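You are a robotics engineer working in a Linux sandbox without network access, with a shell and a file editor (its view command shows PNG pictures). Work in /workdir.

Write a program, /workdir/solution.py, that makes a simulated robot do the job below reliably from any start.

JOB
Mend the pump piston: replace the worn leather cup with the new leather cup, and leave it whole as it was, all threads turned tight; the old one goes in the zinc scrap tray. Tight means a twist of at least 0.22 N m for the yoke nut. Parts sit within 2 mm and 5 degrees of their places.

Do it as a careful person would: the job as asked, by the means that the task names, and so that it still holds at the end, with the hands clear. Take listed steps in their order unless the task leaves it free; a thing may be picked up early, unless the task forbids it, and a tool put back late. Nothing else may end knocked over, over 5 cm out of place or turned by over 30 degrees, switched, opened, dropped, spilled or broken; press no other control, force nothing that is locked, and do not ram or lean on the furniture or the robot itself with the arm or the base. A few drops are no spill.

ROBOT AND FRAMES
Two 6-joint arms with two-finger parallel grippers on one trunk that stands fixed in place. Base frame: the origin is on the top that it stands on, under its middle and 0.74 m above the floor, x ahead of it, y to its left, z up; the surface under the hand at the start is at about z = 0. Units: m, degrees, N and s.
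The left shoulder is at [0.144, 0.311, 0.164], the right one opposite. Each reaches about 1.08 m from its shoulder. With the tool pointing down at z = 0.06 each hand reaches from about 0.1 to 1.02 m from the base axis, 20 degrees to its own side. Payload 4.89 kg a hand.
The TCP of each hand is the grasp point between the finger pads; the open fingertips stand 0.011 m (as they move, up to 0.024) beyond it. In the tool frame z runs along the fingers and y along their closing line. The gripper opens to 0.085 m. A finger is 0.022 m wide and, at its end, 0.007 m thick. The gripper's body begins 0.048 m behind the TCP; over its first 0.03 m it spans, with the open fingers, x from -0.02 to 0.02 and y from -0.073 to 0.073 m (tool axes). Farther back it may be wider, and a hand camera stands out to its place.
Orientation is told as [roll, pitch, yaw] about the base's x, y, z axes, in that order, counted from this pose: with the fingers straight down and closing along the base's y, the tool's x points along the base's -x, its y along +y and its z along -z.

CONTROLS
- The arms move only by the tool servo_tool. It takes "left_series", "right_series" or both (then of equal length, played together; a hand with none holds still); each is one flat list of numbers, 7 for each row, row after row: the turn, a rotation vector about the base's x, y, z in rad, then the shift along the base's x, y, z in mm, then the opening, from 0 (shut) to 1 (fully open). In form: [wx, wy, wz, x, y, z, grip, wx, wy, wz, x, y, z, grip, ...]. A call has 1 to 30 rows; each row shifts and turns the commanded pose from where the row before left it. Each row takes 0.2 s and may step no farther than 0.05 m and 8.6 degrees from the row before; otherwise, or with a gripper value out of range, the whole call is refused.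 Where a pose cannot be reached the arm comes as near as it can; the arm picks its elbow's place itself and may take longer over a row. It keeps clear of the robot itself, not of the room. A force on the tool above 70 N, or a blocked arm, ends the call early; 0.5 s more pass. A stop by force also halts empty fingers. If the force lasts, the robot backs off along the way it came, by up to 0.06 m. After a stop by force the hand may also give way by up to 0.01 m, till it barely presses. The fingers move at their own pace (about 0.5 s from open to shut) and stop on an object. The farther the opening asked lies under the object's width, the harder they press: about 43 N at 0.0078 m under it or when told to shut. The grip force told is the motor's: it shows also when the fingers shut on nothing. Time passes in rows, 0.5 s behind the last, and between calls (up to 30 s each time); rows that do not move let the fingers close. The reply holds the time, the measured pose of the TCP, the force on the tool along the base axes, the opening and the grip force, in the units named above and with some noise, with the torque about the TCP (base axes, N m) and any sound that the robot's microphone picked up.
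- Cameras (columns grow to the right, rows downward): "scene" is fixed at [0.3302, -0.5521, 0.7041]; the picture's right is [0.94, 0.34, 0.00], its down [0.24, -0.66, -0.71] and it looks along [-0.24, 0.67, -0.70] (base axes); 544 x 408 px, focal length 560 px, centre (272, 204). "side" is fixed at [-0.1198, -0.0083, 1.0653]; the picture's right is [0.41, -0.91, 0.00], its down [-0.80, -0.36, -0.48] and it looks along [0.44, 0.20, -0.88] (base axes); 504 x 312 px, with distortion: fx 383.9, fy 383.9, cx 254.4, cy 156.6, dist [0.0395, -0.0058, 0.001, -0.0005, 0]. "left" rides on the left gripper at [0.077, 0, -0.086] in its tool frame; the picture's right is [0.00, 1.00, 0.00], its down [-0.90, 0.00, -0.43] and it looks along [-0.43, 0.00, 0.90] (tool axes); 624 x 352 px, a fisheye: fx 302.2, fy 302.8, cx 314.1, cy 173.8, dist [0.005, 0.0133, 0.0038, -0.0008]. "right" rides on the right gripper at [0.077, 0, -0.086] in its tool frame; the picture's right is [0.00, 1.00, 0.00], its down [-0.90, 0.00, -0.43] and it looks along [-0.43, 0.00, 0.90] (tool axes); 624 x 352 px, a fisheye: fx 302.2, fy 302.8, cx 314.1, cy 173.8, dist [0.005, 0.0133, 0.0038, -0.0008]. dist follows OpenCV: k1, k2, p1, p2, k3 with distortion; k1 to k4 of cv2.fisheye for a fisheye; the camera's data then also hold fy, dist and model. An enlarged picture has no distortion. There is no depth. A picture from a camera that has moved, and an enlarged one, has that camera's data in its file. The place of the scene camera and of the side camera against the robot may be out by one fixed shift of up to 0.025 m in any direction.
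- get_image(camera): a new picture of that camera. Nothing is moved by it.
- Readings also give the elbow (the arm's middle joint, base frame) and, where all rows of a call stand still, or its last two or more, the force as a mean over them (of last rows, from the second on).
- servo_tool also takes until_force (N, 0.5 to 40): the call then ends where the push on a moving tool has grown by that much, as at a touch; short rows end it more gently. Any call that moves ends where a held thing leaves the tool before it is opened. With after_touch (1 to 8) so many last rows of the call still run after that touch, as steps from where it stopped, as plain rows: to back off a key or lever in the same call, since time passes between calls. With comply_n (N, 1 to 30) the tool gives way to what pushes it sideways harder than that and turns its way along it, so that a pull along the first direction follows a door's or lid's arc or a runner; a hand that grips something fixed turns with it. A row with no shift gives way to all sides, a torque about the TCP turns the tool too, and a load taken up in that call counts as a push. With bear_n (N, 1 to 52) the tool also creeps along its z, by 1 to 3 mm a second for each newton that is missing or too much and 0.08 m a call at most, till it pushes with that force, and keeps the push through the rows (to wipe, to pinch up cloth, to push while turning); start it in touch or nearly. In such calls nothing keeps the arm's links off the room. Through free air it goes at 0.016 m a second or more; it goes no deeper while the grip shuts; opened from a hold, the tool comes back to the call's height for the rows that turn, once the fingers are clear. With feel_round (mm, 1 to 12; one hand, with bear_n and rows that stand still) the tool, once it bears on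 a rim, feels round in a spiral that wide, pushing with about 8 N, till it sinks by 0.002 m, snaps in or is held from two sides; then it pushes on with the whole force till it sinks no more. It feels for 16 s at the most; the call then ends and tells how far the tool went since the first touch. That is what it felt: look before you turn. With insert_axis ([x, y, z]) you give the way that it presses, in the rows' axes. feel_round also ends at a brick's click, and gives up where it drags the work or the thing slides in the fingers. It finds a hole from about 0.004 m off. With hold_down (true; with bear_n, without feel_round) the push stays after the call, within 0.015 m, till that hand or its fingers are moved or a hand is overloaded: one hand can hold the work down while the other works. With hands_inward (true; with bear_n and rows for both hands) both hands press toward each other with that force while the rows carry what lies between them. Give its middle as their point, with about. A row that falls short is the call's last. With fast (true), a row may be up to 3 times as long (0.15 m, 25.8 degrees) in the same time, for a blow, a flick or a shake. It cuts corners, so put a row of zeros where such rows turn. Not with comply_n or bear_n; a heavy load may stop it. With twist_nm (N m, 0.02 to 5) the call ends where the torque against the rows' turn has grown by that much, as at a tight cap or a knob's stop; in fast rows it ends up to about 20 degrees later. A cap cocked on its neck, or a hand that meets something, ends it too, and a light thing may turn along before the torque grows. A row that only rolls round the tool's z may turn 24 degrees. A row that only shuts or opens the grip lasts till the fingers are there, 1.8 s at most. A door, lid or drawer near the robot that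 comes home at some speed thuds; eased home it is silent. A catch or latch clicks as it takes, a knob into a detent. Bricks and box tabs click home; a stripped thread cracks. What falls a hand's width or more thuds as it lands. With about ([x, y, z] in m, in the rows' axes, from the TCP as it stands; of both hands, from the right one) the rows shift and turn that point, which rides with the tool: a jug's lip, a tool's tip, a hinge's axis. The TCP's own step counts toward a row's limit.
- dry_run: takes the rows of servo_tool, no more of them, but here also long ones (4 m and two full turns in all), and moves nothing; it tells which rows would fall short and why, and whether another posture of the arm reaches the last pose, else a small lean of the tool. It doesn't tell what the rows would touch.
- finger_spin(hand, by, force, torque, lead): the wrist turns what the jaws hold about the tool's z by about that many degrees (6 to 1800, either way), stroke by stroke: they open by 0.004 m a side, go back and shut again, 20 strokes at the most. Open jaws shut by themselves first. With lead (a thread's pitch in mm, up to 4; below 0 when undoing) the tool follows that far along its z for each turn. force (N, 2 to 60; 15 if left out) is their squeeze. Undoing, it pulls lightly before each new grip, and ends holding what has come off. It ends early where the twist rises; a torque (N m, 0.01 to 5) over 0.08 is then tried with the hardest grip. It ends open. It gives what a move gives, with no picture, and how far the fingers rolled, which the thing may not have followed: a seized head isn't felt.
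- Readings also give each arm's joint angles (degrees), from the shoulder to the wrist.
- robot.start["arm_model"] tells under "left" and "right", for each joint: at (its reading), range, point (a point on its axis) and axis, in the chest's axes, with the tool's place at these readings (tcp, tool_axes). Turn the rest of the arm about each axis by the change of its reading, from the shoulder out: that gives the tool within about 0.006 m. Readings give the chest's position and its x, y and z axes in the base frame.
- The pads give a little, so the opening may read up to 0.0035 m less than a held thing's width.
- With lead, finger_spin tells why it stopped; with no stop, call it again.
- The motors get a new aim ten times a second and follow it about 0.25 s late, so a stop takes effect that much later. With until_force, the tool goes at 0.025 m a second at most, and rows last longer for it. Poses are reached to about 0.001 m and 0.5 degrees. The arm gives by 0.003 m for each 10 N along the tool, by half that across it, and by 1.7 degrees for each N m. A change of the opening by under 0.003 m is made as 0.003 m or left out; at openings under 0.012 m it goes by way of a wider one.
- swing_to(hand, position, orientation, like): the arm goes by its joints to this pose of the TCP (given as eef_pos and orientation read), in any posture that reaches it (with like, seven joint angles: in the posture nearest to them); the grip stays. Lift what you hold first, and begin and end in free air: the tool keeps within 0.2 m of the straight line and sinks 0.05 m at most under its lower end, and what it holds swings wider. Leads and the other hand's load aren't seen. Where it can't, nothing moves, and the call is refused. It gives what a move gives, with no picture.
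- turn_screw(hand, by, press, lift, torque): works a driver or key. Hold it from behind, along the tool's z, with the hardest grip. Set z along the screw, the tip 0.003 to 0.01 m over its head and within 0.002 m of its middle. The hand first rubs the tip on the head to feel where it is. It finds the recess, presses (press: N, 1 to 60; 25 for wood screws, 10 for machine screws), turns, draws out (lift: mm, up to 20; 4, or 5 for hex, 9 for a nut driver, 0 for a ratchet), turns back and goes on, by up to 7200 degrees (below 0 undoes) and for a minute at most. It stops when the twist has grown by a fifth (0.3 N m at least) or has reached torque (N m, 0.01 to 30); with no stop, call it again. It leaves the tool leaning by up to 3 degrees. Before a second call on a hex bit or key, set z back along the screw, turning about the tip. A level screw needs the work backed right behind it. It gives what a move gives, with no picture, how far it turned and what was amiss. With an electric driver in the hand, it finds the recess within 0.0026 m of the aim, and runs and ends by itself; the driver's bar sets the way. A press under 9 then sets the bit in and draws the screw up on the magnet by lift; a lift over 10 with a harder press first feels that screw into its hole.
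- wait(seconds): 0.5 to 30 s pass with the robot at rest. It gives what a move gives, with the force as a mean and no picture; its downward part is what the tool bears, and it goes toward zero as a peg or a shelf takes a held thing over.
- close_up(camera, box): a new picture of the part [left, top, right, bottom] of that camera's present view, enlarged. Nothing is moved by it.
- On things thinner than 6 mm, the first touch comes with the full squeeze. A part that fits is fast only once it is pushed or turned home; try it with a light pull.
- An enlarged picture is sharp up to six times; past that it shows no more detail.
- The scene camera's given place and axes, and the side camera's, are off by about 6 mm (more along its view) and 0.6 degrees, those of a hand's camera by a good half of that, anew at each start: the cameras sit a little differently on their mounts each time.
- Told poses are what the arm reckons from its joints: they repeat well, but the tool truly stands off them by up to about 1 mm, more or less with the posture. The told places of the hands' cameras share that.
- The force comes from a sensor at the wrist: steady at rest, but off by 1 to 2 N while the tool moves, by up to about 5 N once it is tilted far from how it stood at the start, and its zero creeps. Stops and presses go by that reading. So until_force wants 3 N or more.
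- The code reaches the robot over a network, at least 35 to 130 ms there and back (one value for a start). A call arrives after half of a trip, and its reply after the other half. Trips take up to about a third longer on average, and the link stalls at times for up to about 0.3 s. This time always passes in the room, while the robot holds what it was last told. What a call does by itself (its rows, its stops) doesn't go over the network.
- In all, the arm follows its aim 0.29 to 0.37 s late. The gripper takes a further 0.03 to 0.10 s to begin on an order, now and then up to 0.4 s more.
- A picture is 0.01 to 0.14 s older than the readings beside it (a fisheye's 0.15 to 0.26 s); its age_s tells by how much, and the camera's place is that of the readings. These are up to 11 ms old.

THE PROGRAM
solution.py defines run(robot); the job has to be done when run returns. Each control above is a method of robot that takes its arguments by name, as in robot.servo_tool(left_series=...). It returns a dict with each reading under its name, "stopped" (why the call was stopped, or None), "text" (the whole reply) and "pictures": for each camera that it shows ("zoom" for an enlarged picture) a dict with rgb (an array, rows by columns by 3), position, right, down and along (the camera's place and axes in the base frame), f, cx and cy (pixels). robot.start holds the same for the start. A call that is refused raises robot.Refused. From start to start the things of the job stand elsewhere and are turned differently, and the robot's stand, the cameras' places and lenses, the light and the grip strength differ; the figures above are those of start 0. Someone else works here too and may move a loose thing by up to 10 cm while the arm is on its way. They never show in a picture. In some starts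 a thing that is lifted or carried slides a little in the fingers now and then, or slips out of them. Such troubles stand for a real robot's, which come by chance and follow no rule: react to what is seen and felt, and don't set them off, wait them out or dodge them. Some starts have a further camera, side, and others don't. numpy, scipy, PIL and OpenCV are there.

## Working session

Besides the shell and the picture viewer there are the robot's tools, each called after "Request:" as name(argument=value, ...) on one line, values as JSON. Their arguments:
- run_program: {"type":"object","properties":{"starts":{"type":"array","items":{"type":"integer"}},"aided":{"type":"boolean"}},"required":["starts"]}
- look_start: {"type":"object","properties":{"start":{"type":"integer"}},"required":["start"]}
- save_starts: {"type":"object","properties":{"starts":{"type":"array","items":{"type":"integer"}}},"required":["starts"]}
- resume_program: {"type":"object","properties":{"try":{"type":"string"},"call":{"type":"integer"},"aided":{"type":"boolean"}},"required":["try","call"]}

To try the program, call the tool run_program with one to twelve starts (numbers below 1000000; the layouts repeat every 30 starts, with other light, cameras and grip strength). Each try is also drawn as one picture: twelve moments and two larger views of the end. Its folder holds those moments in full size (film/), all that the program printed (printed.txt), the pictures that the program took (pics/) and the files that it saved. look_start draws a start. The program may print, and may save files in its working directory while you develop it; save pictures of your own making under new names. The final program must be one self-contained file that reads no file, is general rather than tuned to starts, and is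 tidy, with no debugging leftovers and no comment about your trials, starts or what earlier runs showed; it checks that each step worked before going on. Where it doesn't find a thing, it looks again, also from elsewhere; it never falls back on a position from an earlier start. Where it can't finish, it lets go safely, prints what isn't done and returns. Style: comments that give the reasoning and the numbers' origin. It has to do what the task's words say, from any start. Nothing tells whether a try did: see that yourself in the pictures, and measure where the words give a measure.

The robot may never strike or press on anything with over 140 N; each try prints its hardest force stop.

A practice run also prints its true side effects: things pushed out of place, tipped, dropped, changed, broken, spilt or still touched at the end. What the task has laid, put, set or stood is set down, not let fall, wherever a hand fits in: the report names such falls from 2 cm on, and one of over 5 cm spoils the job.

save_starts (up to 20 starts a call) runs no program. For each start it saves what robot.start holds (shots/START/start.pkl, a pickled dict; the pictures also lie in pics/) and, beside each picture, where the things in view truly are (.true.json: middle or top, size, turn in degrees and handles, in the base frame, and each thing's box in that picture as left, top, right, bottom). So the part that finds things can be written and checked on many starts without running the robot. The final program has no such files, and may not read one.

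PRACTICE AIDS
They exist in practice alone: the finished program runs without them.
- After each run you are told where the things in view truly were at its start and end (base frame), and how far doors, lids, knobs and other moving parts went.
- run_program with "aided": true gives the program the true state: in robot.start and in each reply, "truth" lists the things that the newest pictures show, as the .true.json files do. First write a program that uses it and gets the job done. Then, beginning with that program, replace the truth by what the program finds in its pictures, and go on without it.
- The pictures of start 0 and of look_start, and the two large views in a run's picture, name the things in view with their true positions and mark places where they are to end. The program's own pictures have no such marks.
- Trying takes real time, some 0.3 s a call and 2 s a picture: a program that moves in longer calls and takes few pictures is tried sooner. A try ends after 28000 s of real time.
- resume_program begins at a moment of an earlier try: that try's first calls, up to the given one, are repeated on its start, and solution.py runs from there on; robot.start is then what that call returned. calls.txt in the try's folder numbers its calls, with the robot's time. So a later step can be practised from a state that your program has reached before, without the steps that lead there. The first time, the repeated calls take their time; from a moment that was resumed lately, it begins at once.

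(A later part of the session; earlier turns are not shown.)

```bash
cd /workdir && wc -l src/*.py && cat src/a_head.py src/b_shapes.py
```

```text
   78 src/a_head.py
  174 src/b_shapes.py
  178 src/c_vision.py
  168 src/d_find.py
  205 src/e_hand.py
  391 src/f_job.py
  314 src/g_steps.py
 1508 total
"""Replace the worn leather cup of a pump piston that stands in a vice.

From the bottom up the piston is: brass body with boss and stud, leather cup (mouth up),
spreader ring (flange down), yoke nut. The program unscrews the nut, sets nut and ring on the
bench, lays the worn cup in the tray, fits the new cup, and puts ring and nut back.

Everything is found with the hand cameras, by fitting the edges of 3-D models to the pictures.
Lengths are in metres and angles in degrees unless a comment says otherwise.
"""
from collections import namedtuple
from itertools import product

import cv2
import numpy as np
from scipy import ndimage
from scipy.spatial import cKDTree
from scipy.spatial.transform import Rotation

MM = 0.001
UP = np.array([0.0, 0.0, 1.0])


class GiveUp(Exception):
    """A step could not be done, even after trying again."""


class Setback(Exception):
    """A step went wrong in a way that is worth another try."""


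def turn(roll=0.0, pitch=0.0, yaw=0.0):
    return Rotation.from_euler("xyz", [roll, pitch, yaw], degrees=True).as_matrix()


def unit(v):
    return v / np.maximum(np.linalg.norm(v, axis=-1, keepdims=True), 1e-12)


def wrap(angle, period=360.0):
    return (angle + period / 2) % period - period / 2


def apart(a, b):
    """Distance between two points as seen from above."""
    return float(np.hypot(a[0] - b[0], a[1] - b[1]))


class Pose(namedtuple("Pose", "p axes")):
    """A frame: its origin and its three axes as columns. a @ b is b given in the frame a."""

    def __matmul__(self, other):
        return Pose(self.p + self.axes @ other.p, self.axes @ other.axes)

    def inverse(self):
        return Pose(-self.axes.T @ self.p, self.axes.T)

    def apply(self, points):
        return points @ self.axes.T + self.p

    def nudged(self, step):
        """Shifted by step[:3] and turned about its origin by the rotation vector step[3:] (rad)."""
        return Pose(self.p + step[:3], Rotation.from_rotvec(step[3:]).as_matrix() @ self.axes)

    @property
    def tilt(self):
        return float(np.degrees(np.arccos(np.clip(self.axes[2, 2], -1, 1))))

    @property
    def yaw(self):
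        return float(np.degrees(np.arctan2(-self.axes[0, 1], self.axes[1, 1])))


ORIGIN = Pose(np.zeros(3), np.eye(3))


def upright(xy, z=0.0, yaw=0.0):
    return Pose(np.array([xy[0], xy[1], z], float), turn(yaw=yaw))


# ---------------------------------------------------------------------------------------------
# Models of the things
# ---------------------------------------------------------------------------------------------

def loft(rings):
    """Outward-facing quads between successive rings of points; the last ring joins the first."""
    a = np.asarray(rings, float)
    b = np.roll(a, -1, axis=0)
    return np.stack([a, np.roll(a, -1, axis=1), np.roll(b, -1, axis=1), b], 2).reshape(-1, 4, 3)


def lathe(profile, sides=32):
    """A turned solid from its closed, anticlockwise (radius, height) profile."""
    angle = np.arange(sides) * 2 * np.pi / sides
    return loft([np.c_[r * np.cos(angle), r * np.sin(angle), np.full(sides, z)]
                 for r, z in profile])


def block(half_x, half_y, profile):
    """A block with round corners: a turned solid with its quarters drawn apart."""
    angle = np.radians(np.arange(15, 360, 30))
    arc = np.c_[np.cos(angle), np.sin(angle)] / np.cos(angle[0])
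    return loft([np.c_[r * arc + (r > 0) * np.sign(arc) * [half_x, half_y], np.full(12, z)]
                 for r, z in profile])


def box(half_x, y_from, y_to, top):
    profile = [(0, 0), (1, 0), (1, top), (0, top)]
    return block(half_x - 1, (y_to - y_from) / 2 - 1, profile) + [0, (y_from + y_to) / 2, 0]


class Shape:
    """A solid made of quads (given in mm); it tells which of its edges a camera would see."""

    def __init__(self, *solids):
        quads = np.concatenate(solids) * MM
        normals = np.cross(quads[:, 2] - quads[:, 0], quads[:, 3] - quads[:, 1])
        solid = np.linalg.norm(normals, axis=1) > 1e-12
        self.quads, self.normals = quads[solid], unit(normals[solid])
        self.points = np.unique(self.quads.reshape(-1, 3).round(7), axis=0)
        self.middle = (self.points.min(0) + self.points.max(0)) / 2
        self.radius = np.linalg.norm(self.points - self.middle, axis=1).max()
        faces = {}
        for index, quad in enumerate(self.quads.round(7).tolist()):
            for a, b in zip(quad, quad[1:] + quad[:1]):
                if a != b:
                    faces.setdefault(tuple(sorted((tuple(a), tuple(b)))), []).append(index)
        self.ends = np.array([edge for edge, pair in faces.items() if len(pair) == 2])
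        self.sides = np.array([pair for pair in faces.values() if len(pair) == 2])
        # Faces that meet at over 40 degrees differ enough in shade to show a line.
        self.crease = np.prod(self.normals[self.sides], axis=1).sum(1) < np.cos(np.radians(40))

    def edges(self, pose, eye, count=320):
        """Up to count points on the visible creases and outline, and the edges' directions."""
        eye = pose.inverse().apply(eye)
        front = ((eye - self.quads[:, 0]) * self.normals).sum(1) > 0
        facing = front[self.sides].sum(1)
        ends = self.ends[(facing == 1) | (self.crease & (facing == 2))]
        along = ends[:, 1] - ends[:, 0]
        length = np.linalg.norm(along, axis=1)
        run = np.cumsum(length)
        marks = (np.arange(count) + 0.5) * run[-1] / count
        edge = np.searchsorted(run, marks)
        points = ends[edge, 1] - along[edge] * ((run[edge] - marks) / length[edge])[:, None]
        # A point is hidden if, seen from the eye, it is a positive mix of a triangle's corners
        # whose shares add up to more than one.
        quads = self.quads[front] - eye
        triangles = np.concatenate([quads[:, :3], quads[:, [0, 2, 3]]])
        triangles = triangles[np.abs(np.linalg.det(triangles)) > 1e-13]
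        shares = (points - eye) @ np.linalg.inv(triangles)
        seen = ~((shares.min(2) > -1e-9) & (shares.sum(2) > 1.001)).any(0)
        return points[seen], unit(along[edge][seen])

    def lowest(self, pose):
        return pose.apply(self.points)[:, 2].min()

    def resting(self, axes, spot):
        """The pose with these axes that has its middle over a spot and just touches its level."""
        x, y, _ = axes @ self.middle
        return Pose(spot - [x, y, (self.points @ axes[2]).min()], axes)


def yoke_nut():
    """A twelve-sided nut that carries two lugs with a pin between them, along its y."""
    body = lathe([(5.3, 0), (18, 0), (18, 16), (5.3, 16)], 12)
    lug = block(5.4, 1.4, [(0, 16), (1.5, 16), (1.5, 38.9), (1.1, 39.6), (0.4, 40), (0, 40)])
    pin = lathe([(0, -11), (3.95, -11), (3.95, 11), (0, 11)], 16) @ turn(roll=90).T
    return np.concatenate([body, lug + [0, 13.8, 0], lug - [0, 13.8, 0], pin + [0, 0, 33]])


# Tests on a colour's warmth and lightness against the bench's (see tint), set about half way
# between the values of the thing and of the bench.
def is_warm(warmth, lightness):
    return warmth > 0.35


def is_dark(warmth, lightness):
    return (lightness < -0.5) & (warmth > -0.4) & (warmth < 0.35)


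def is_grey(warmth, lightness):
    return (lightness > -0.8) & (warmth > -0.45) & (warmth < 0.25)


class Thing:
    """A thing's model. period is the turn about its axis after which it looks the same."""

    def __init__(self, name, solid, colour, period=0):
        self.name, self.solid, self.colour, self.period = name, solid, colour, period
        self.shape = Shape(solid)
        self.height = self.shape.points[:, 2].max()
        self.radius = np.hypot(*self.shape.points[:, :2].T).max()

    def turns(self, pose):
        """The pose, turned about the upright in small steps as far as that shows."""
        step = 10 if self.radius < 0.04 else 5
        yaws = np.arange(-self.period / 2, self.period / 2, step) if self.period else [0]
        return [Pose(pose.p, turn(yaw=yaw) @ pose.axes) for yaw in yaws]


class Part(Thing):
    """A part of the piston. All lengths are given in mm.

    seat: the height of its foot in the finished piston. grip: the height of the TCP over its
    foot in a grasp from above. waist: the height at which to take it when it has fallen over.
    width: its width between the pads. squeeze: the opening asked for to carry it.
    tilts: the tilts at which its shape lets it lie on a level top.
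    """

    def __init__(self, name, solid, colour, seat, grip, waist, width, squeeze, tilts, period=0):
        super().__init__(name, solid, colour, period)
        self.seat, self.grip, self.waist = seat * MM, grip * MM, waist * MM
        self.width, self.squeeze, self.tilts = width * MM, squeeze * MM, tilts
        # Up to this tilt it rocks back onto its foot, as its weight lies below its middle.
        self.tipping = np.degrees(np.arctan2(self.radius, 0.45 * self.height))


# Dimensions in mm, measured in enlarged pictures. Each origin is the middle of the thing's foot;
# the body's is on the bench under it.
BODY = lathe([(0, 49), (25, 49), (25, 58), (12, 58), (12, 84), (10, 86), (5, 86), (5, 100.4),
              (3.8, 101.6), (0, 101.6)])
CUP = lathe([(12.7, 0), (26.6, 0), (28.1, 8.5), (28.5, 17), (25.4, 17), (24.1, 3.8), (12.7, 3.8)])
SPREADER = lathe([(12.4, 0), (23.5, 0), (23.5, 6), (17.45, 6), (17.45, 28), (12.4, 28)])
BOSS_TOP, STUD_TOP = 86 * MM, 102 * MM

# The fingertips stand 18 to 22 mm beyond the TCP at these widths, so with these grip heights they
# end 4 mm over what lies below: the body's flange, the cup's rim, the ring.
# Metal gets the full squeeze, the hardened worn cup some 15 N, and the soft new one some 4 N,
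# which leaves it nearly round.
WORN = Part("worn leather cup", CUP, is_dark,
            seat=58, grip=22, waist=9, width=56, squeeze=50, tilts=(0, 90, 180))
NEW = Part("new leather cup", CUP, is_warm,
           seat=58, grip=22, waist=9, width=56, squeeze=52.5, tilts=(0, 90, 180))
RING = Part("spreader ring", SPREADER, is_warm,
            seat=62, grip=39, waist=23, width=35, squeeze=20, tilts=(0, 105, 180))
NUT = Part("yoke nut", yoke_nut(), is_grey, period=180,
           seat=90, grip=26, waist=12, width=36, squeeze=24, tilts=(0, 90, 113, 180))

TRAY = Thing("scrap tray", block(47, 57, [(0, 0), (7.5, 0), (7.5, 22), (6, 22), (6, 3), (0, 3)]),
             is_grey, 180)
TRAY_FLOOR = 4 * MM

# The vice (plate, feet, jaws, screw, tommy bar) is bolted down along the bench, round the piston.
VICE = Shape(box(29, -60, 60, 10), box(12, -82, 82, 8), box(25, -35, 35, 45),
             box(5, -85, -35, 38), box(41, -86, -77, 37))
POST = Shape(lathe([(0, 0), (60, 0), (60, 300), (0, 300)]))  # the robot's own camera post


def piston(stack):
    """The body with these parts on it, as one thing."""
    solid = np.concatenate([BODY] + [part.solid + [0, 0, part.seat / MM] for part in stack])
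    return Thing("piston", solid, is_warm, 180 if NUT in stack else 0)
```

```bash
cd /workdir && cat src/c_vision.py
```

```text
# ---------------------------------------------------------------------------------------------
# Pictures
# ---------------------------------------------------------------------------------------------

DIRECTIONS = 12  # edge directions told apart when searching


class View:
    """A picture and its camera. mount is the camera's true pose in the frame told for it."""

    def __init__(self, picture, mount):
        self.rgb = np.asarray(picture["rgb"], np.float32)
        axes = np.stack([picture[key] for key in ("right", "down", "along")], axis=1)
        self.told = Pose(np.asarray(picture["position"], float), axes)
        self.mount = mount
        self.focal = np.array([picture["f"], picture.get("fy", picture["f"])])
        self.centre = np.array([picture["cx"], picture["cy"]]) - 0.5
        self.fisheye = picture["dist"] if picture.get("model") == "fisheye" else None
        self.size = np.array(self.rgb.shape[1::-1])
        self.maps = {}

    @property
    def camera(self):
        return self.told @ self.mount

    def bent(self, angle):
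        """The fisheye's image radius, in focal lengths, of a ray at this angle (rad)."""
        return angle * (1 + sum(k * angle ** (2 * i + 2) for i, k in enumerate(self.fisheye)))

    def project(self, points, mount=None):
        camera = self.camera if mount is None else self.told @ mount
        q = (points - camera.p) @ camera.axes
        if self.fisheye is None:
            return q[..., :2] / np.maximum(q[..., 2:], MM) * self.focal + self.centre
        angle = np.arctan2(np.linalg.norm(q[..., :2], axis=-1, keepdims=True), q[..., 2:])
        return unit(q[..., :2]) * self.bent(np.minimum(angle, 1.6)) * self.focal + self.centre

    def on_plane(self, pixels, z):
        """Where the rays through these pixels meet the level z."""
        q = (pixels - self.centre) / self.focal
        if self.fisheye is not None:
            angles = np.linspace(0, 1.5, 300)
            radius = np.linalg.norm(q, axis=-1, keepdims=True)
            q = unit(q) * np.tan(np.interp(radius, self.bent(angles), angles))
        camera = self.camera
        rays = q @ camera.axes[:, :2].T + camera.axes[:, 2]
        return camera.p + rays * (z - camera.p[2]) / np.minimum(rays[..., 2:], -1e-3)

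    def scale(self, point):
        """Pixels per metre at this point."""
        return self.focal[0] / np.linalg.norm(point - self.camera.p)

    def inside(self, pixels, margin=0):
        return ((pixels >= margin) & (pixels <= self.size - 1 - margin)).all(-1)

    def lookup(self, image, pixels, *layer):
        """The values of an image (or of layers of it) at the pixels; zero outside the picture."""
        u, v = np.moveaxis(np.clip(np.rint(pixels), 0, self.size - 1).astype(int), -1, 0)
        return image[(*layer, v, u)] * self.inside(pixels)

    def outline(self, pose, points, tangents):
        """A model's edge points in the picture, and the edges' normals there."""
        pixels = self.project(pose.apply(points))
        along = unit(self.project(pose.apply(points + 0.1 * MM * tangents)) - pixels)
        return pixels, np.c_[-along[:, 1], along[:, 0]]

    def edge_maps(self, reach):
        """Per direction, how clearly (0 to 1) an edge runs within reach pixels of each pixel."""
        if reach not in self.maps:
            blur = max(0.7, 0.4 * reach)
            image = cv2.GaussianBlur(np.log(self.rgb + 20), (0, 0), blur)
            dv, du = np.gradient(image * (blur + 0.7), axis=(0, 1))
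            uu, uv, vv = (du * du).sum(2), (du * dv).sum(2), (dv * dv).sum(2)
            disc = cv2.getStructuringElement(cv2.MORPH_ELLIPSE, (reach // 2 * 2 + 1,) * 2)
            maps = []
            for angle in np.arange(DIRECTIONS) * 2 * np.pi / DIRECTIONS:
                # Signed agreement with the direction; steps of under some 7 % in brightness fade.
                agree = ((uu - vv) * np.cos(angle) + 2 * uv * np.sin(angle)) / (uu + vv + 0.06 ** 2)
                spread = cv2.dilate(np.maximum(agree, 0).astype(np.float32) ** 2, disc)
                maps.append(cv2.GaussianBlur(spread, (0, 0), blur))
            self.maps[reach] = np.array(maps)
        return self.maps[reach]

    def covered(self, shape, pose):
        """The pixels that the model covers."""
        mask = np.zeros(self.rgb.shape[:2], np.uint8)
        for quad in np.rint(self.project(pose.apply(shape.quads))).astype(np.int32):
            cv2.fillConvexPoly(mask, quad, 1)
        return mask > 0


def grid(radius, step, first=(1, 0, 0), second=(0, 1, 0)):
    """Shifts that fill a disc, level unless two other directions are given."""
    n = int(np.ceil(radius / step))
    a, b = np.mgrid[-n:n + 1, -n:n + 1].reshape(2, -1) * step
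    keep = np.hypot(a, b) <= radius + step / 2
    return np.outer(a[keep], first) + np.outer(b[keep], second)


def search(view, shape, poses, shifts, step):
    """Slide the model from each pose by all the shifts; returns (score, pose), the best first."""
    scale = view.scale(poses[0].apply(shape.middle))
    maps = view.edge_maps(int(np.clip(round(step * scale), 1, 12)))
    found = []
    for pose in poses:
        points, tangents = shape.edges(pose, view.camera.p, 120)
        _, normals = view.outline(pose, points, tangents)
        angle = np.arctan2(normals[:, 1], normals[:, 0])
        layer = np.rint(angle * DIRECTIONS / np.pi).astype(int) % DIRECTIONS
        scores = view.lookup(maps, view.project(pose.apply(points) + shifts[:, None]), layer).mean(1)
        best = scores.argmax()
        found.append((scores[best], Pose(pose.p + shifts[best], pose.axes)))
    return sorted(found, key=lambda item: -item[0])


def nearest_edges(view, pixels, normals, reach):
    """For each point, how far along its normal the picture's edge lies, and how clear it is."""
    offsets = np.arange(-np.ceil(reach) - 1.5, np.ceil(reach) + 1.6, 0.5)
    line = pixels[:, None] + offsets[:, None] * normals[:, None]
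    sideways = (normals[:, ::-1] * [1, -1])[:, None]
    profile = np.mean([cv2.remap(view.rgb, (line + k * sideways).astype(np.float32), None,
                                 cv2.INTER_LINEAR, borderMode=cv2.BORDER_REPLICATE)
                       for k in (-2, -1, 0, 1, 2)], axis=0)
    slope = np.linalg.norm(ndimage.gaussian_filter1d(profile, 2.0, 1, 1, mode="nearest"), axis=2)
    contrast = slope / (profile.mean(2) + 20)
    before, here, after = slope[:, :-2], slope[:, 1:-1], slope[:, 2:]
    # 0.02 per half pixel is a few times the slope that grain and wood figure give.
    clear = (contrast ** 2 / (contrast ** 2 + 0.02 ** 2))[:, 1:-1] * ((here > before) & (here >= after))
    best = (clear * np.exp(-0.5 * (offsets[1:-1] / reach) ** 2)).argmax(1)
    before, here, after, clear = (a[np.arange(len(best)), best] for a in (before, here, after, clear))
    peak = np.clip(0.25 * (after - before) / np.maximum(2 * here - before - after, 1e-6), -0.25, 0.25)
    return offsets[best + 1] + peak, clear * view.inside(pixels, 2)


Fit = namedtuple("Fit", "support pose")


def refine(views, shape, pose, slack, mount_slack=(0, 0)):
    """Pull the model's edges onto those in the pictures, by robust least squares.

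    slack says how uncertain the pose is: x, y, z in mm, then turns about these axes. With
    mount_slack (mm, degrees) the views' common camera mount is corrected too. The result's
    support is the share of the model's edges that the pictures confirm.
    """
    sigma = np.r_[slack, np.repeat(mount_slack, 3)] * np.tile(np.repeat([MM, np.pi / 180], 3), 2)
    free = np.flatnonzero(sigma)
    start, first_mount = pose, views[0].mount
    x = np.zeros(12)

    def pixels_at(view, points, x):
        return view.project(start.nudged(x[:6]).apply(points), first_mount.nudged(x[6:]))

    for reach in np.array([2.0, 1.5, 1.2, 0.9, 0.7, 0.5, 0.5]) * max(MM, shape.radius / 50):
        rows, misses, weights, hits = [], [], [], []
        for view in views:
            points, tangents = shape.edges(pose, view.camera.p)
            pixels, normals = view.outline(pose, points, tangents)
            span = max(2.0, reach * view.scale(pose.apply(shape.middle)))
            miss, clear = nearest_edges(view, pixels, normals, span)
            slopes = [((pixels_at(view, points, x + 1e-5 * np.eye(12)[i]) - pixels) * normals).sum(1)
                      for i in free]
            rows.append(np.transpose(slopes) * sigma[free] / 1e-5 / span)
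            misses.append(miss / span)
            weights.append(clear)
            hits.append(clear * (np.abs(miss) < 0.7 * span))
        rows, misses, weights = map(np.concatenate, (rows, misses, weights))
        step = np.zeros(len(free))
        for _ in range(4):
            weighted = rows.T * (4 * weights / (1 + (2 * (misses - rows @ step)) ** 2) ** 2)
            step = np.linalg.solve(weighted @ rows + np.eye(len(free)),
                                   weighted @ misses - x[free] / sigma[free])
        x[free] += step * sigma[free]
        pose = start.nudged(x[:6])
        for view in views:
            view.mount = first_mount.nudged(x[6:])
    return Fit(float(np.concatenate(hits).mean()), pose)
```

```bash
cd /workdir && cat src/d_find.py
```

```text
# A right fit has a support of 0.7 to 0.95, a fit on something else rarely more than 0.5.
SURE = 0.6


def best_fit(view, shape, poses, shifts, step, slack, spin=False, tries=3):
    """Search, and refine the likeliest results. spin: the turn about its own axis shows."""
    fits = [refine([view], shape, pose, slack)
            for _, pose in search(view, shape, poses, shifts, step)[:tries]]
    # Spin and distance hang on few and small edges: go over them again once the rest fits.
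    pose = max(fits, key=lambda fit: fit.support).pose
    spun = [pose @ upright((0, 0), 0, yaw) for yaw in (range(-90, 90, 3) if spin else [0])]
    fits = [refine([view], shape, pose, slack)
            for _, pose in search(view, shape, spun, np.zeros((1, 3)), MM / 2)[:2]]
    return max(fits, key=lambda fit: fit.support)


def layers(view, point, shifts, heights):
    """The level shifts, repeated at these heights along the line of sight to a point."""
    ray = view.camera.p - point
    return np.concatenate([shifts + ray * height / ray[2] for height in heights])


def match(view, thing, pose, radius, depth=0.0):
    """The best fit of a thing within radius of a pose, and within depth of its height.

    An upright thing may have any yaw; one that has fallen over must lie much as the pose says.
    """
    step = max(MM, thing.radius / 40)
    if radius > 20 * step:  # narrow it down first
        coarse = radius / 20
        pose = search(view, thing.shape, thing.turns(pose), grid(radius, coarse), coarse)[0][1]
        radius = 2 * coarse
    heights = np.linspace(-depth, depth, 1 + 2 * round(depth / (5 * MM)))
    shifts = layers(view, pose.apply(thing.shape.middle), grid(radius, step), heights)
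    if pose.tilt > 0.1:
        return best_fit(view, thing.shape, [pose], shifts, step, (3, 3, 3, 5, 5, 5), thing.period)
    slack = (3, 3, 0.5 + depth / MM, 0, 0, 5 if thing.period else 0)
    return best_fit(view, thing.shape, thing.turns(pose), shifts, step, slack, thing.period)


def match_fallen(view, part, point, top=0.0):
    """The best fit of a part near the line of sight to a point: lying on the bench, or, if top
    is given, any way up on or against something that high."""
    if top:  # 240 directions of its axis, spread over a ball by the golden angle: 13 degrees apart
        directions = zip(np.degrees(np.arccos(np.linspace(1, -1, 240))), 137.5 * np.arange(240))
        slack = (5, 5, 15, 10, 10, 10)
    else:
        directions = [(tilt, bearing) for tilt in part.tilts
                      for bearing in range(0, 360 if tilt % 180 else 30, 10)]
        slack = (5, 5, 1, 2, 2, 10)
    ray = view.camera.p - point
    spot = (point + ray * (0.02 - point[2]) / ray[2]) * [1, 1, 0]
    poses = [part.shape.resting(turn(0, tilt, bearing) @ turn(yaw=spin), spot)
             for tilt, bearing in directions for spin in range(0, part.period or 1, 30)]
    shifts = layers(view, point, grid(0.02, 2 * MM), np.arange(0, top + MM, 0.02))
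    return best_fit(view, part.shape, poses, shifts, 2 * MM, slack, part.period, 16)


def tint(rgb, bench):
    """Warmth (red against blue) and lightness as log ratios to the bench's colour.

    The bench stands in for a grey card, which takes out the camera's cast and brightness.
    """
    ratio = np.log((rgb + 10.0) / (bench + 10.0))
    return ratio[..., 0] - ratio[..., 2], ratio.mean(-1)


def has_colour(view, thing, pose):
    """Whether what stands on the bench at this pose has the thing's colour."""
    mask = view.covered(thing.shape, pose)
    return mask.any() and thing.colour(*tint(np.median(view.rgb[mask], axis=0),
                                             np.median(view.rgb[~mask], axis=0)))


class Overhead(View):
    """A wide picture, redrawn as if the camera had looked straight down.

    It always shows the same patch of bench, all that both hands could work on, at the same scale.
    """

    LEFT, TOP, PIXEL, SIZE = -0.1, 0.55, 1.25 * MM, (600, 880)

    def __init__(self, view):
        x, y, z = view.camera.p
        super().__init__({"rgb": np.zeros((*self.SIZE[::-1], 3)), "position": (x, y, z),
                          "right": (1, 0, 0), "down": (0, -1, 0), "along": (0, 0, -1),
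                          "f": z / self.PIXEL, "cx": (x - self.LEFT) / self.PIXEL,
                          "cy": (self.TOP - y) / self.PIXEL}, ORIGIN)
        self.ground = self.on_plane(np.indices(self.SIZE).T, 0)
        source = view.project(self.ground).astype(np.float32)
        self.shown = view.inside(source)
        self.rgb = cv2.remap(view.rgb, source, None, cv2.INTER_LINEAR,
                             borderMode=cv2.BORDER_REPLICATE)
        # Between the arms' feet most of what shows is bare bench.
        between = (np.abs(self.ground[..., :2] - [0.2, 0]) < [0.15, 0.3]).all(-1)
        self.bench = np.median(self.rgb[between], axis=0)
        self.warmth, self.lightness = tint(cv2.medianBlur(self.rgb, 5), self.bench)
        # The limits take in the wood's figure and soft shadows, but not white paper.
        self.bare = (self.shown & (np.abs(self.warmth) < 0.16)
                     & (self.lightness > -0.6) & (self.lightness < 0.35))

    def peaks(self, evidence, height):
        """The points at this height where part-sized patches of evidence lie, the largest first."""
        mass = ndimage.gaussian_filter(evidence * self.shown, 14 * MM / self.PIXEL)
        v, u = np.nonzero((mass == ndimage.maximum_filter(mass, 25)) & (mass > 0.01))
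        return self.on_plane(np.c_[u, v][np.argsort(-mass[v, u])], height)

    def near(self, solids, margin):
        """The pixels within a margin of these solids, given as (shape, pose)."""
        covered = np.any([self.covered(shape, pose) for shape, pose in solids], axis=0)
        return ndimage.distance_transform_edt(~covered) * self.PIXEL <= margin

    def changes(self, earlier, known):
        """Where, but for the known solids, it differs from an earlier picture from this place."""
        now, then = (cv2.GaussianBlur(np.log((view.rgb + 10) / (view.bench + 10)), (0, 0), 1)
                     for view in (self, earlier))
        # The two may be shifted by 2 pixels, and differ by 6 % in grain and soft shadow.
        square = np.ones((5, 5))
        excess = np.maximum(now - cv2.dilate(then, square), cv2.erode(then, square) - now).max(-1)
        return self.peaks(np.clip(excess / 0.06 - 1, 0, 2) * ~self.near(known, 3 * MM), 0.015)

    def guesses(self, thing):
        """Poses at which the thing may stand upright on the bench, the likeliest first."""
        if thing is TRAY:  # it has much the bench's colour, so its outline is sought everywhere
            places, radius, step = self.ground[56::112, 88::112].reshape(-1, 3), 0.1, 5 * MM
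        else:  # patches of its colour that stand out from their surroundings
            local = cv2.medianBlur(self.rgb.astype(np.uint8), 81).astype(np.float32)
            contrast = np.minimum(np.hypot(*tint(self.rgb, local)) / 0.25, 1) ** 2
            evidence = contrast * thing.colour(self.warmth, self.lightness)
            places, radius, step = self.peaks(evidence, thing.shape.middle[2])[:24], 0.024, 1.5 * MM
        found = [search(self, thing.shape, thing.turns(upright(place)), grid(radius, step), step)[0]
                 for place in places]
        return [pose for _, pose in sorted(found, key=lambda item: -item[0])]


class Room:
    """The free space over the bench, from its bare pixels and from solids as (shape, pose)."""

    CELL = 3 * Overhead.PIXEL

    def __init__(self, bare, solids):
        # The opening drops the planks' seams. Of the other things no height is known: they are
        # taken to rise from their outline as the leaning leaflet does, up to its 0.27 m.
        clutter = ndimage.binary_opening(~bare, np.ones((4, 4)))[::3, ::3]
        inward = ndimage.distance_transform_edt(clutter) * self.CELL
        self.outward = ndimage.distance_transform_edt(~clutter) * self.CELL
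        heights = clutter * np.minimum(0.03 + 1.5 * inward, 0.27)
        for shape, pose in solids:
            for quad in pose.apply(shape.quads):
                corners = np.rint(self.cells(quad)[:, 1::-1]).astype(np.int32)
                patch = cv2.fillConvexPoly(np.zeros_like(heights), corners, quad[:, 2].max())
                heights = np.maximum(heights, patch)
        free = (np.arange(90) + 0.5) * self.CELL > heights[..., None]
        self.distance = (ndimage.distance_transform_edt(free) - 0.5) * self.CELL

    def cells(self, points):
        x, y, z = points.T
        return np.c_[Overhead.TOP - y, x - Overhead.LEFT, z - self.CELL / 2] / self.CELL

    def at(self, points):
        """The distance from each point to the nearest thing on the bench."""
        return ndimage.map_coordinates(self.distance, self.cells(points).T, order=1, mode="nearest")

    def beside(self, points):
        """As seen from above, each point's distance to the nearest thing of unknown shape."""
        return ndimage.map_coordinates(self.outward, self.cells(points).T[:2], order=1, mode="nearest")
```

```bash
cd /workdir && cat src/e_hand.py
```

```text
# ---------------------------------------------------------------------------------------------
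# The hands
# ---------------------------------------------------------------------------------------------

WIDE_OPEN = 0.085
WRIST_OFFSET = 0.127  # the tool stands this far inward of the arm's plane (from arm_model)
WRIST_RANGE = 160     # of the last joint's 175 degrees either way
HIGH = 0.38           # a TCP height like those at the start, over everything on the bench
TRAVEL = 0.165        # a TCP height at which fingers and load pass over the piston
TIP = 0.021           # how far the half-open fingertips stand beyond the TCP

# Ways to rest the idle arm: its heading toward the other arm's side, and its reach. Each turns
# its bulky shoulder away from another part of the bench, and all keep it over the bench.
RESTS = ((0, 0.44), (25, 0.25), (25, 0.44), (-60, 0.32))
REST_HEIGHT = 0.58


def place(xy, z, yaw=0.0, pitch=0.0):
    """A place of the tool: x, y, z, roll, pitch, yaw. Yaw counts on past 180, as the wrist does."""
    return np.array([xy[0], xy[1], z, 0.0, pitch, yaw])


def changed(where, dz=0.0, dyaw=0.0, z=None):
    return where + [0, 0, dz if z is None else z - where[2], 0, 0, dyaw]


def alike(a, b, angle):
    """Whether two places lie over much the same spot and differ by less than this angle."""
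    return apart(a, b) < 0.05 and np.abs(a - b)[3:].max() < angle


def frame(where):
    """The hand's frame at a place: at the TCP, y along the closing line, z toward the wrist."""
    return Pose(where[:3], turn(*where[3:]))


def rows_between(start, end, opening, step, angle):
    """Rows of servo_tool from one place to another, none longer than step and angle."""
    change = end - start
    count = int(np.ceil(max(np.linalg.norm(change[:3]) / step, np.abs(change[3:]).sum() / angle, 1)))
    turns = Rotation.from_euler("xyz", np.linspace(start, end, count + 1)[:, 3:], degrees=True)
    return [[*spin, *(change[:3] / count / MM), min(opening / WIDE_OPEN, 1.0)]
            for spin in (turns[1:] * turns[:-1].inv()).as_rotvec()]


def flat(rows):
    return [float(value) for row in rows for value in row]


class Hand:
    """One arm with its gripper and camera."""

    def __init__(self, robot, side):
        self.robot, self.side, self.reply = robot, side, robot.start
        self.inward = 1 if side == "right" else -1
        self.foot = np.add(robot.start["arm_model"][side]["point"][0], robot.start["chest position"])
        self.aim = self.measured
        self.opening = self.read("opening")
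        self.lens = View(robot.start["pictures"][side], ORIGIN)
        self.lens_in_hand = self.pose.inverse() @ self.lens.told
        self.mount = ORIGIN
        self.axis = None  # the piston's axis as this arm reckons it; known once it is calibrated

    def read(self, name):
        return np.array(self.reply[f"{self.side}_{name}"], float)

    @property
    def measured(self):
        joints, (roll, pitch, yaw) = self.read("joint angles"), self.read("orientation")
        wound = self.inward * (joints[0] - joints[6])
        return np.r_[self.read("eef_pos"), roll, pitch, wound + wrap(yaw - wound)]

    @property
    def pose(self):
        return frame(self.measured)

    @property
    def holding(self):
        """Whether the fingers press on something: they are never asked to shut fully."""
        return self.read("finger_force") > 1

    def heading(self, xy):
        """The direction of the arm's plane with the tool over xy: the middle of its yaw range."""
        bearing = np.arctan2(xy[1] - self.foot[1], xy[0] - self.foot[0])
        aside = np.arcsin(min(WRIST_OFFSET / max(apart(xy, self.foot), MM), 1))
        return np.degrees(bearing - self.inward * aside)

    def place_of(self, pose, near=None):
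        """The place that gives the hand this frame, with the yaw nearest to near or mid-range."""
        roll, pitch, yaw = Rotation.from_matrix(pose.axes).as_euler("xyz", degrees=True)
        near = self.heading(pose.p) if near is None else near
        return np.r_[pose.p, roll, pitch, near + wrap(yaw - near)]

    def way_to_rest(self, rest):
        heading, reach = rest
        xy = self.foot + turn(yaw=self.inward * heading) @ [reach, self.inward * WRIST_OFFSET, 0]
        return [changed(self.aim, z=max(HIGH, self.aim[2])),
                place(xy, REST_HEIGHT, self.inward * heading)]

    def way_to(self, end, start=None):
        """Up, across and down to a place. A hand that leans far is carried across upright."""
        start = self.aim if start is None else start
        if apart(start, end) < 0.02 and np.abs(start - end)[3:].max() < 20:
            return [end]
        over = (changed(start, z=max(start[2], end[2], TRAVEL)),
                changed(end, z=max(min(start[2], HIGH), end[2], TRAVEL)))
        level = [place(p, p[2], p[5]) for p in over if frame(p).tilt > 22]
        return [over[0], *level, over[1], end]

    def crowding(self, pose, opening, room):
        """How tight the room is for the hand at this pose: 0 if it has 25 mm to spare all round,
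        some 1 where it nearly touches a thing, and infinite where it must not go."""
        half = opening / 2 / MM
        # Balls (x, y, z, radius in mm) round fingertips, knuckles, gripper, camera and wrist.
        balls = np.array(
            [(x, side * (half + 4), z, 4) for x in (-7, 7) for side in (-1, 1) for z in (-13, -3)]
            + [(0, side * (half + 13), z, 14) for side in (-1, 1) for z in (14, 34)]
            + [(0, y, 68, 22) for y in (-52, -26, 0, 26, 52)]
            + [(-77, 0, 86, 25), (0, 0, 120, 42), (0, 0, 175, 45), (0, 0, 242, 62)]) * MM
        centres = pose.apply(balls[:, :3])
        # By arm_model the next joint lies 0.1 m from the wrist, square to the tool and along the
        # arm's plane, and the forearm ends beside that.
        normal = turn(yaw=self.heading(centres[-1]))[:, 1]
        joint = centres[-1] + 0.1 * unit(np.cross(pose.axes[:, 2], normal))
        centres = np.vstack([centres, joint, joint - self.inward * WRIST_OFFSET * normal])
        radii = np.r_[balls[:, 3], 0.062, 0.062]
        spare, bulky = room.at(centres) - radii, radii > 0.024
        if (centres[:, 2] - radii)[bulky].min() < 0.01 or (pose.tilt > 15 and spare[bulky].min() < 0):
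            return np.inf
        # Other things may stick out over their outline, like a spout: keep the wide parts away.
        overhang = np.maximum(1 - room.beside(centres[12:18]) / 0.12, 0) ** 2 @ [1, 0, 0, 0, 1, 2]
        return ((np.maximum(1 - spare / 0.025, 0) ** 2).sum() + overhang) / 4 + max(-spare.min(), 0) / MM

    def reaches(self, *stops):
        """Whether the arm could visit these places in turn, with the other arm where it is."""
        way = [self.aim]
        for stop in stops:
            way += self.way_to(stop, way[-1])
        for step in (0.03, 0.05, 0.08, 0.15):  # as finely as the 30 rows of a call allow
            rows = [row for a, b in zip(way, way[1:])
                    for row in rows_between(a, b, self.opening, step, 500 * step)]
            if len(rows) <= 30:
                break
        try:
            reply = self.robot.dry_run(**{f"{self.side}_series": flat(rows)})
        except self.robot.Refused:
            return False
        return "fall short" not in reply["text"]

    def still(self, count=1):
        return rows_between(self.aim, self.aim, self.opening, 1, 1) * count

    def send(self, rows, **feel):
        self.reply = self.robot.servo_tool(**{f"{self.side}_series": flat(rows)}, **feel)

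    def play(self, rows, end, **feel):
        """Run rows that lead to the place end. Returns why they were stopped, or None."""
        for first in range(0, len(rows), 30):
            self.send(rows[first:first + 30], **feel)
            stop = self.reply["stopped"] or ("out of reach" in self.reply["text"] and "fell short")
            if stop:
                break
        error = self.measured - end
        if stop or "bear_n" in feel or "comply_n" in feel:
            self.aim = self.measured
        elif np.linalg.norm(error[:3]) > 8 * MM or np.abs(error[3:]).max() > 5:
            self.aim, stop = self.measured, "the arm fell short"
        else:
            # Rows count from the commanded pose, about which the readings scatter by 0.5 mm.
            # They tell nothing of it while a force bends the arm aside.
            self.aim = end + 0.25 * error * (np.abs(self.read("force")).max() < 2.5)
        return stop

    def move(self, *way, step=0.035, angle=8.0, pause=0, **feel):
        """Straight moves from place to place, with pause still rows behind them."""
        rows = [row for a, b in zip((self.aim, *way), way)
                for row in rows_between(a, b, self.opening, step, angle)]
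        return self.play(rows + self.still(pause), way[-1], **feel)

    def fingers(self, opening):
        self.opening = opening
        self.send(self.still())

    def spin(self, **arguments):
        """finger_spin, which ends with open fingers. Returns why it stopped, if it did."""
        self.reply = self.robot.finger_spin(hand=self.side, **arguments)
        self.aim, self.opening = self.measured, self.read("opening")
        return self.reply["stopped"] or ""

    def picture(self, point=None, radius=None):
        """The whole view, or an enlarged picture of a ball round a point."""
        if point is None:
            picture = self.robot.get_image(camera=self.side)["pictures"][self.side]
        else:
            self.lens.told, self.lens.mount = self.pose @ self.lens_in_hand, self.mount
            half = np.clip(radius * self.lens.scale(point), 40, self.lens.size.min() / 2)
            middle = np.clip(self.lens.project(point), half, self.lens.size - half)
            box = [int(round(value)) for value in (*(middle - half), *(middle + half))]
            picture = self.robot.close_up(camera=self.side, box=box)["pictures"]["zoom"]
        view = View(picture, self.mount)
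        # The camera's told place strays from the told TCP by 1 mm; moves go by the TCP's.
        view.told = self.pose @ self.lens_in_hand
        return view
```

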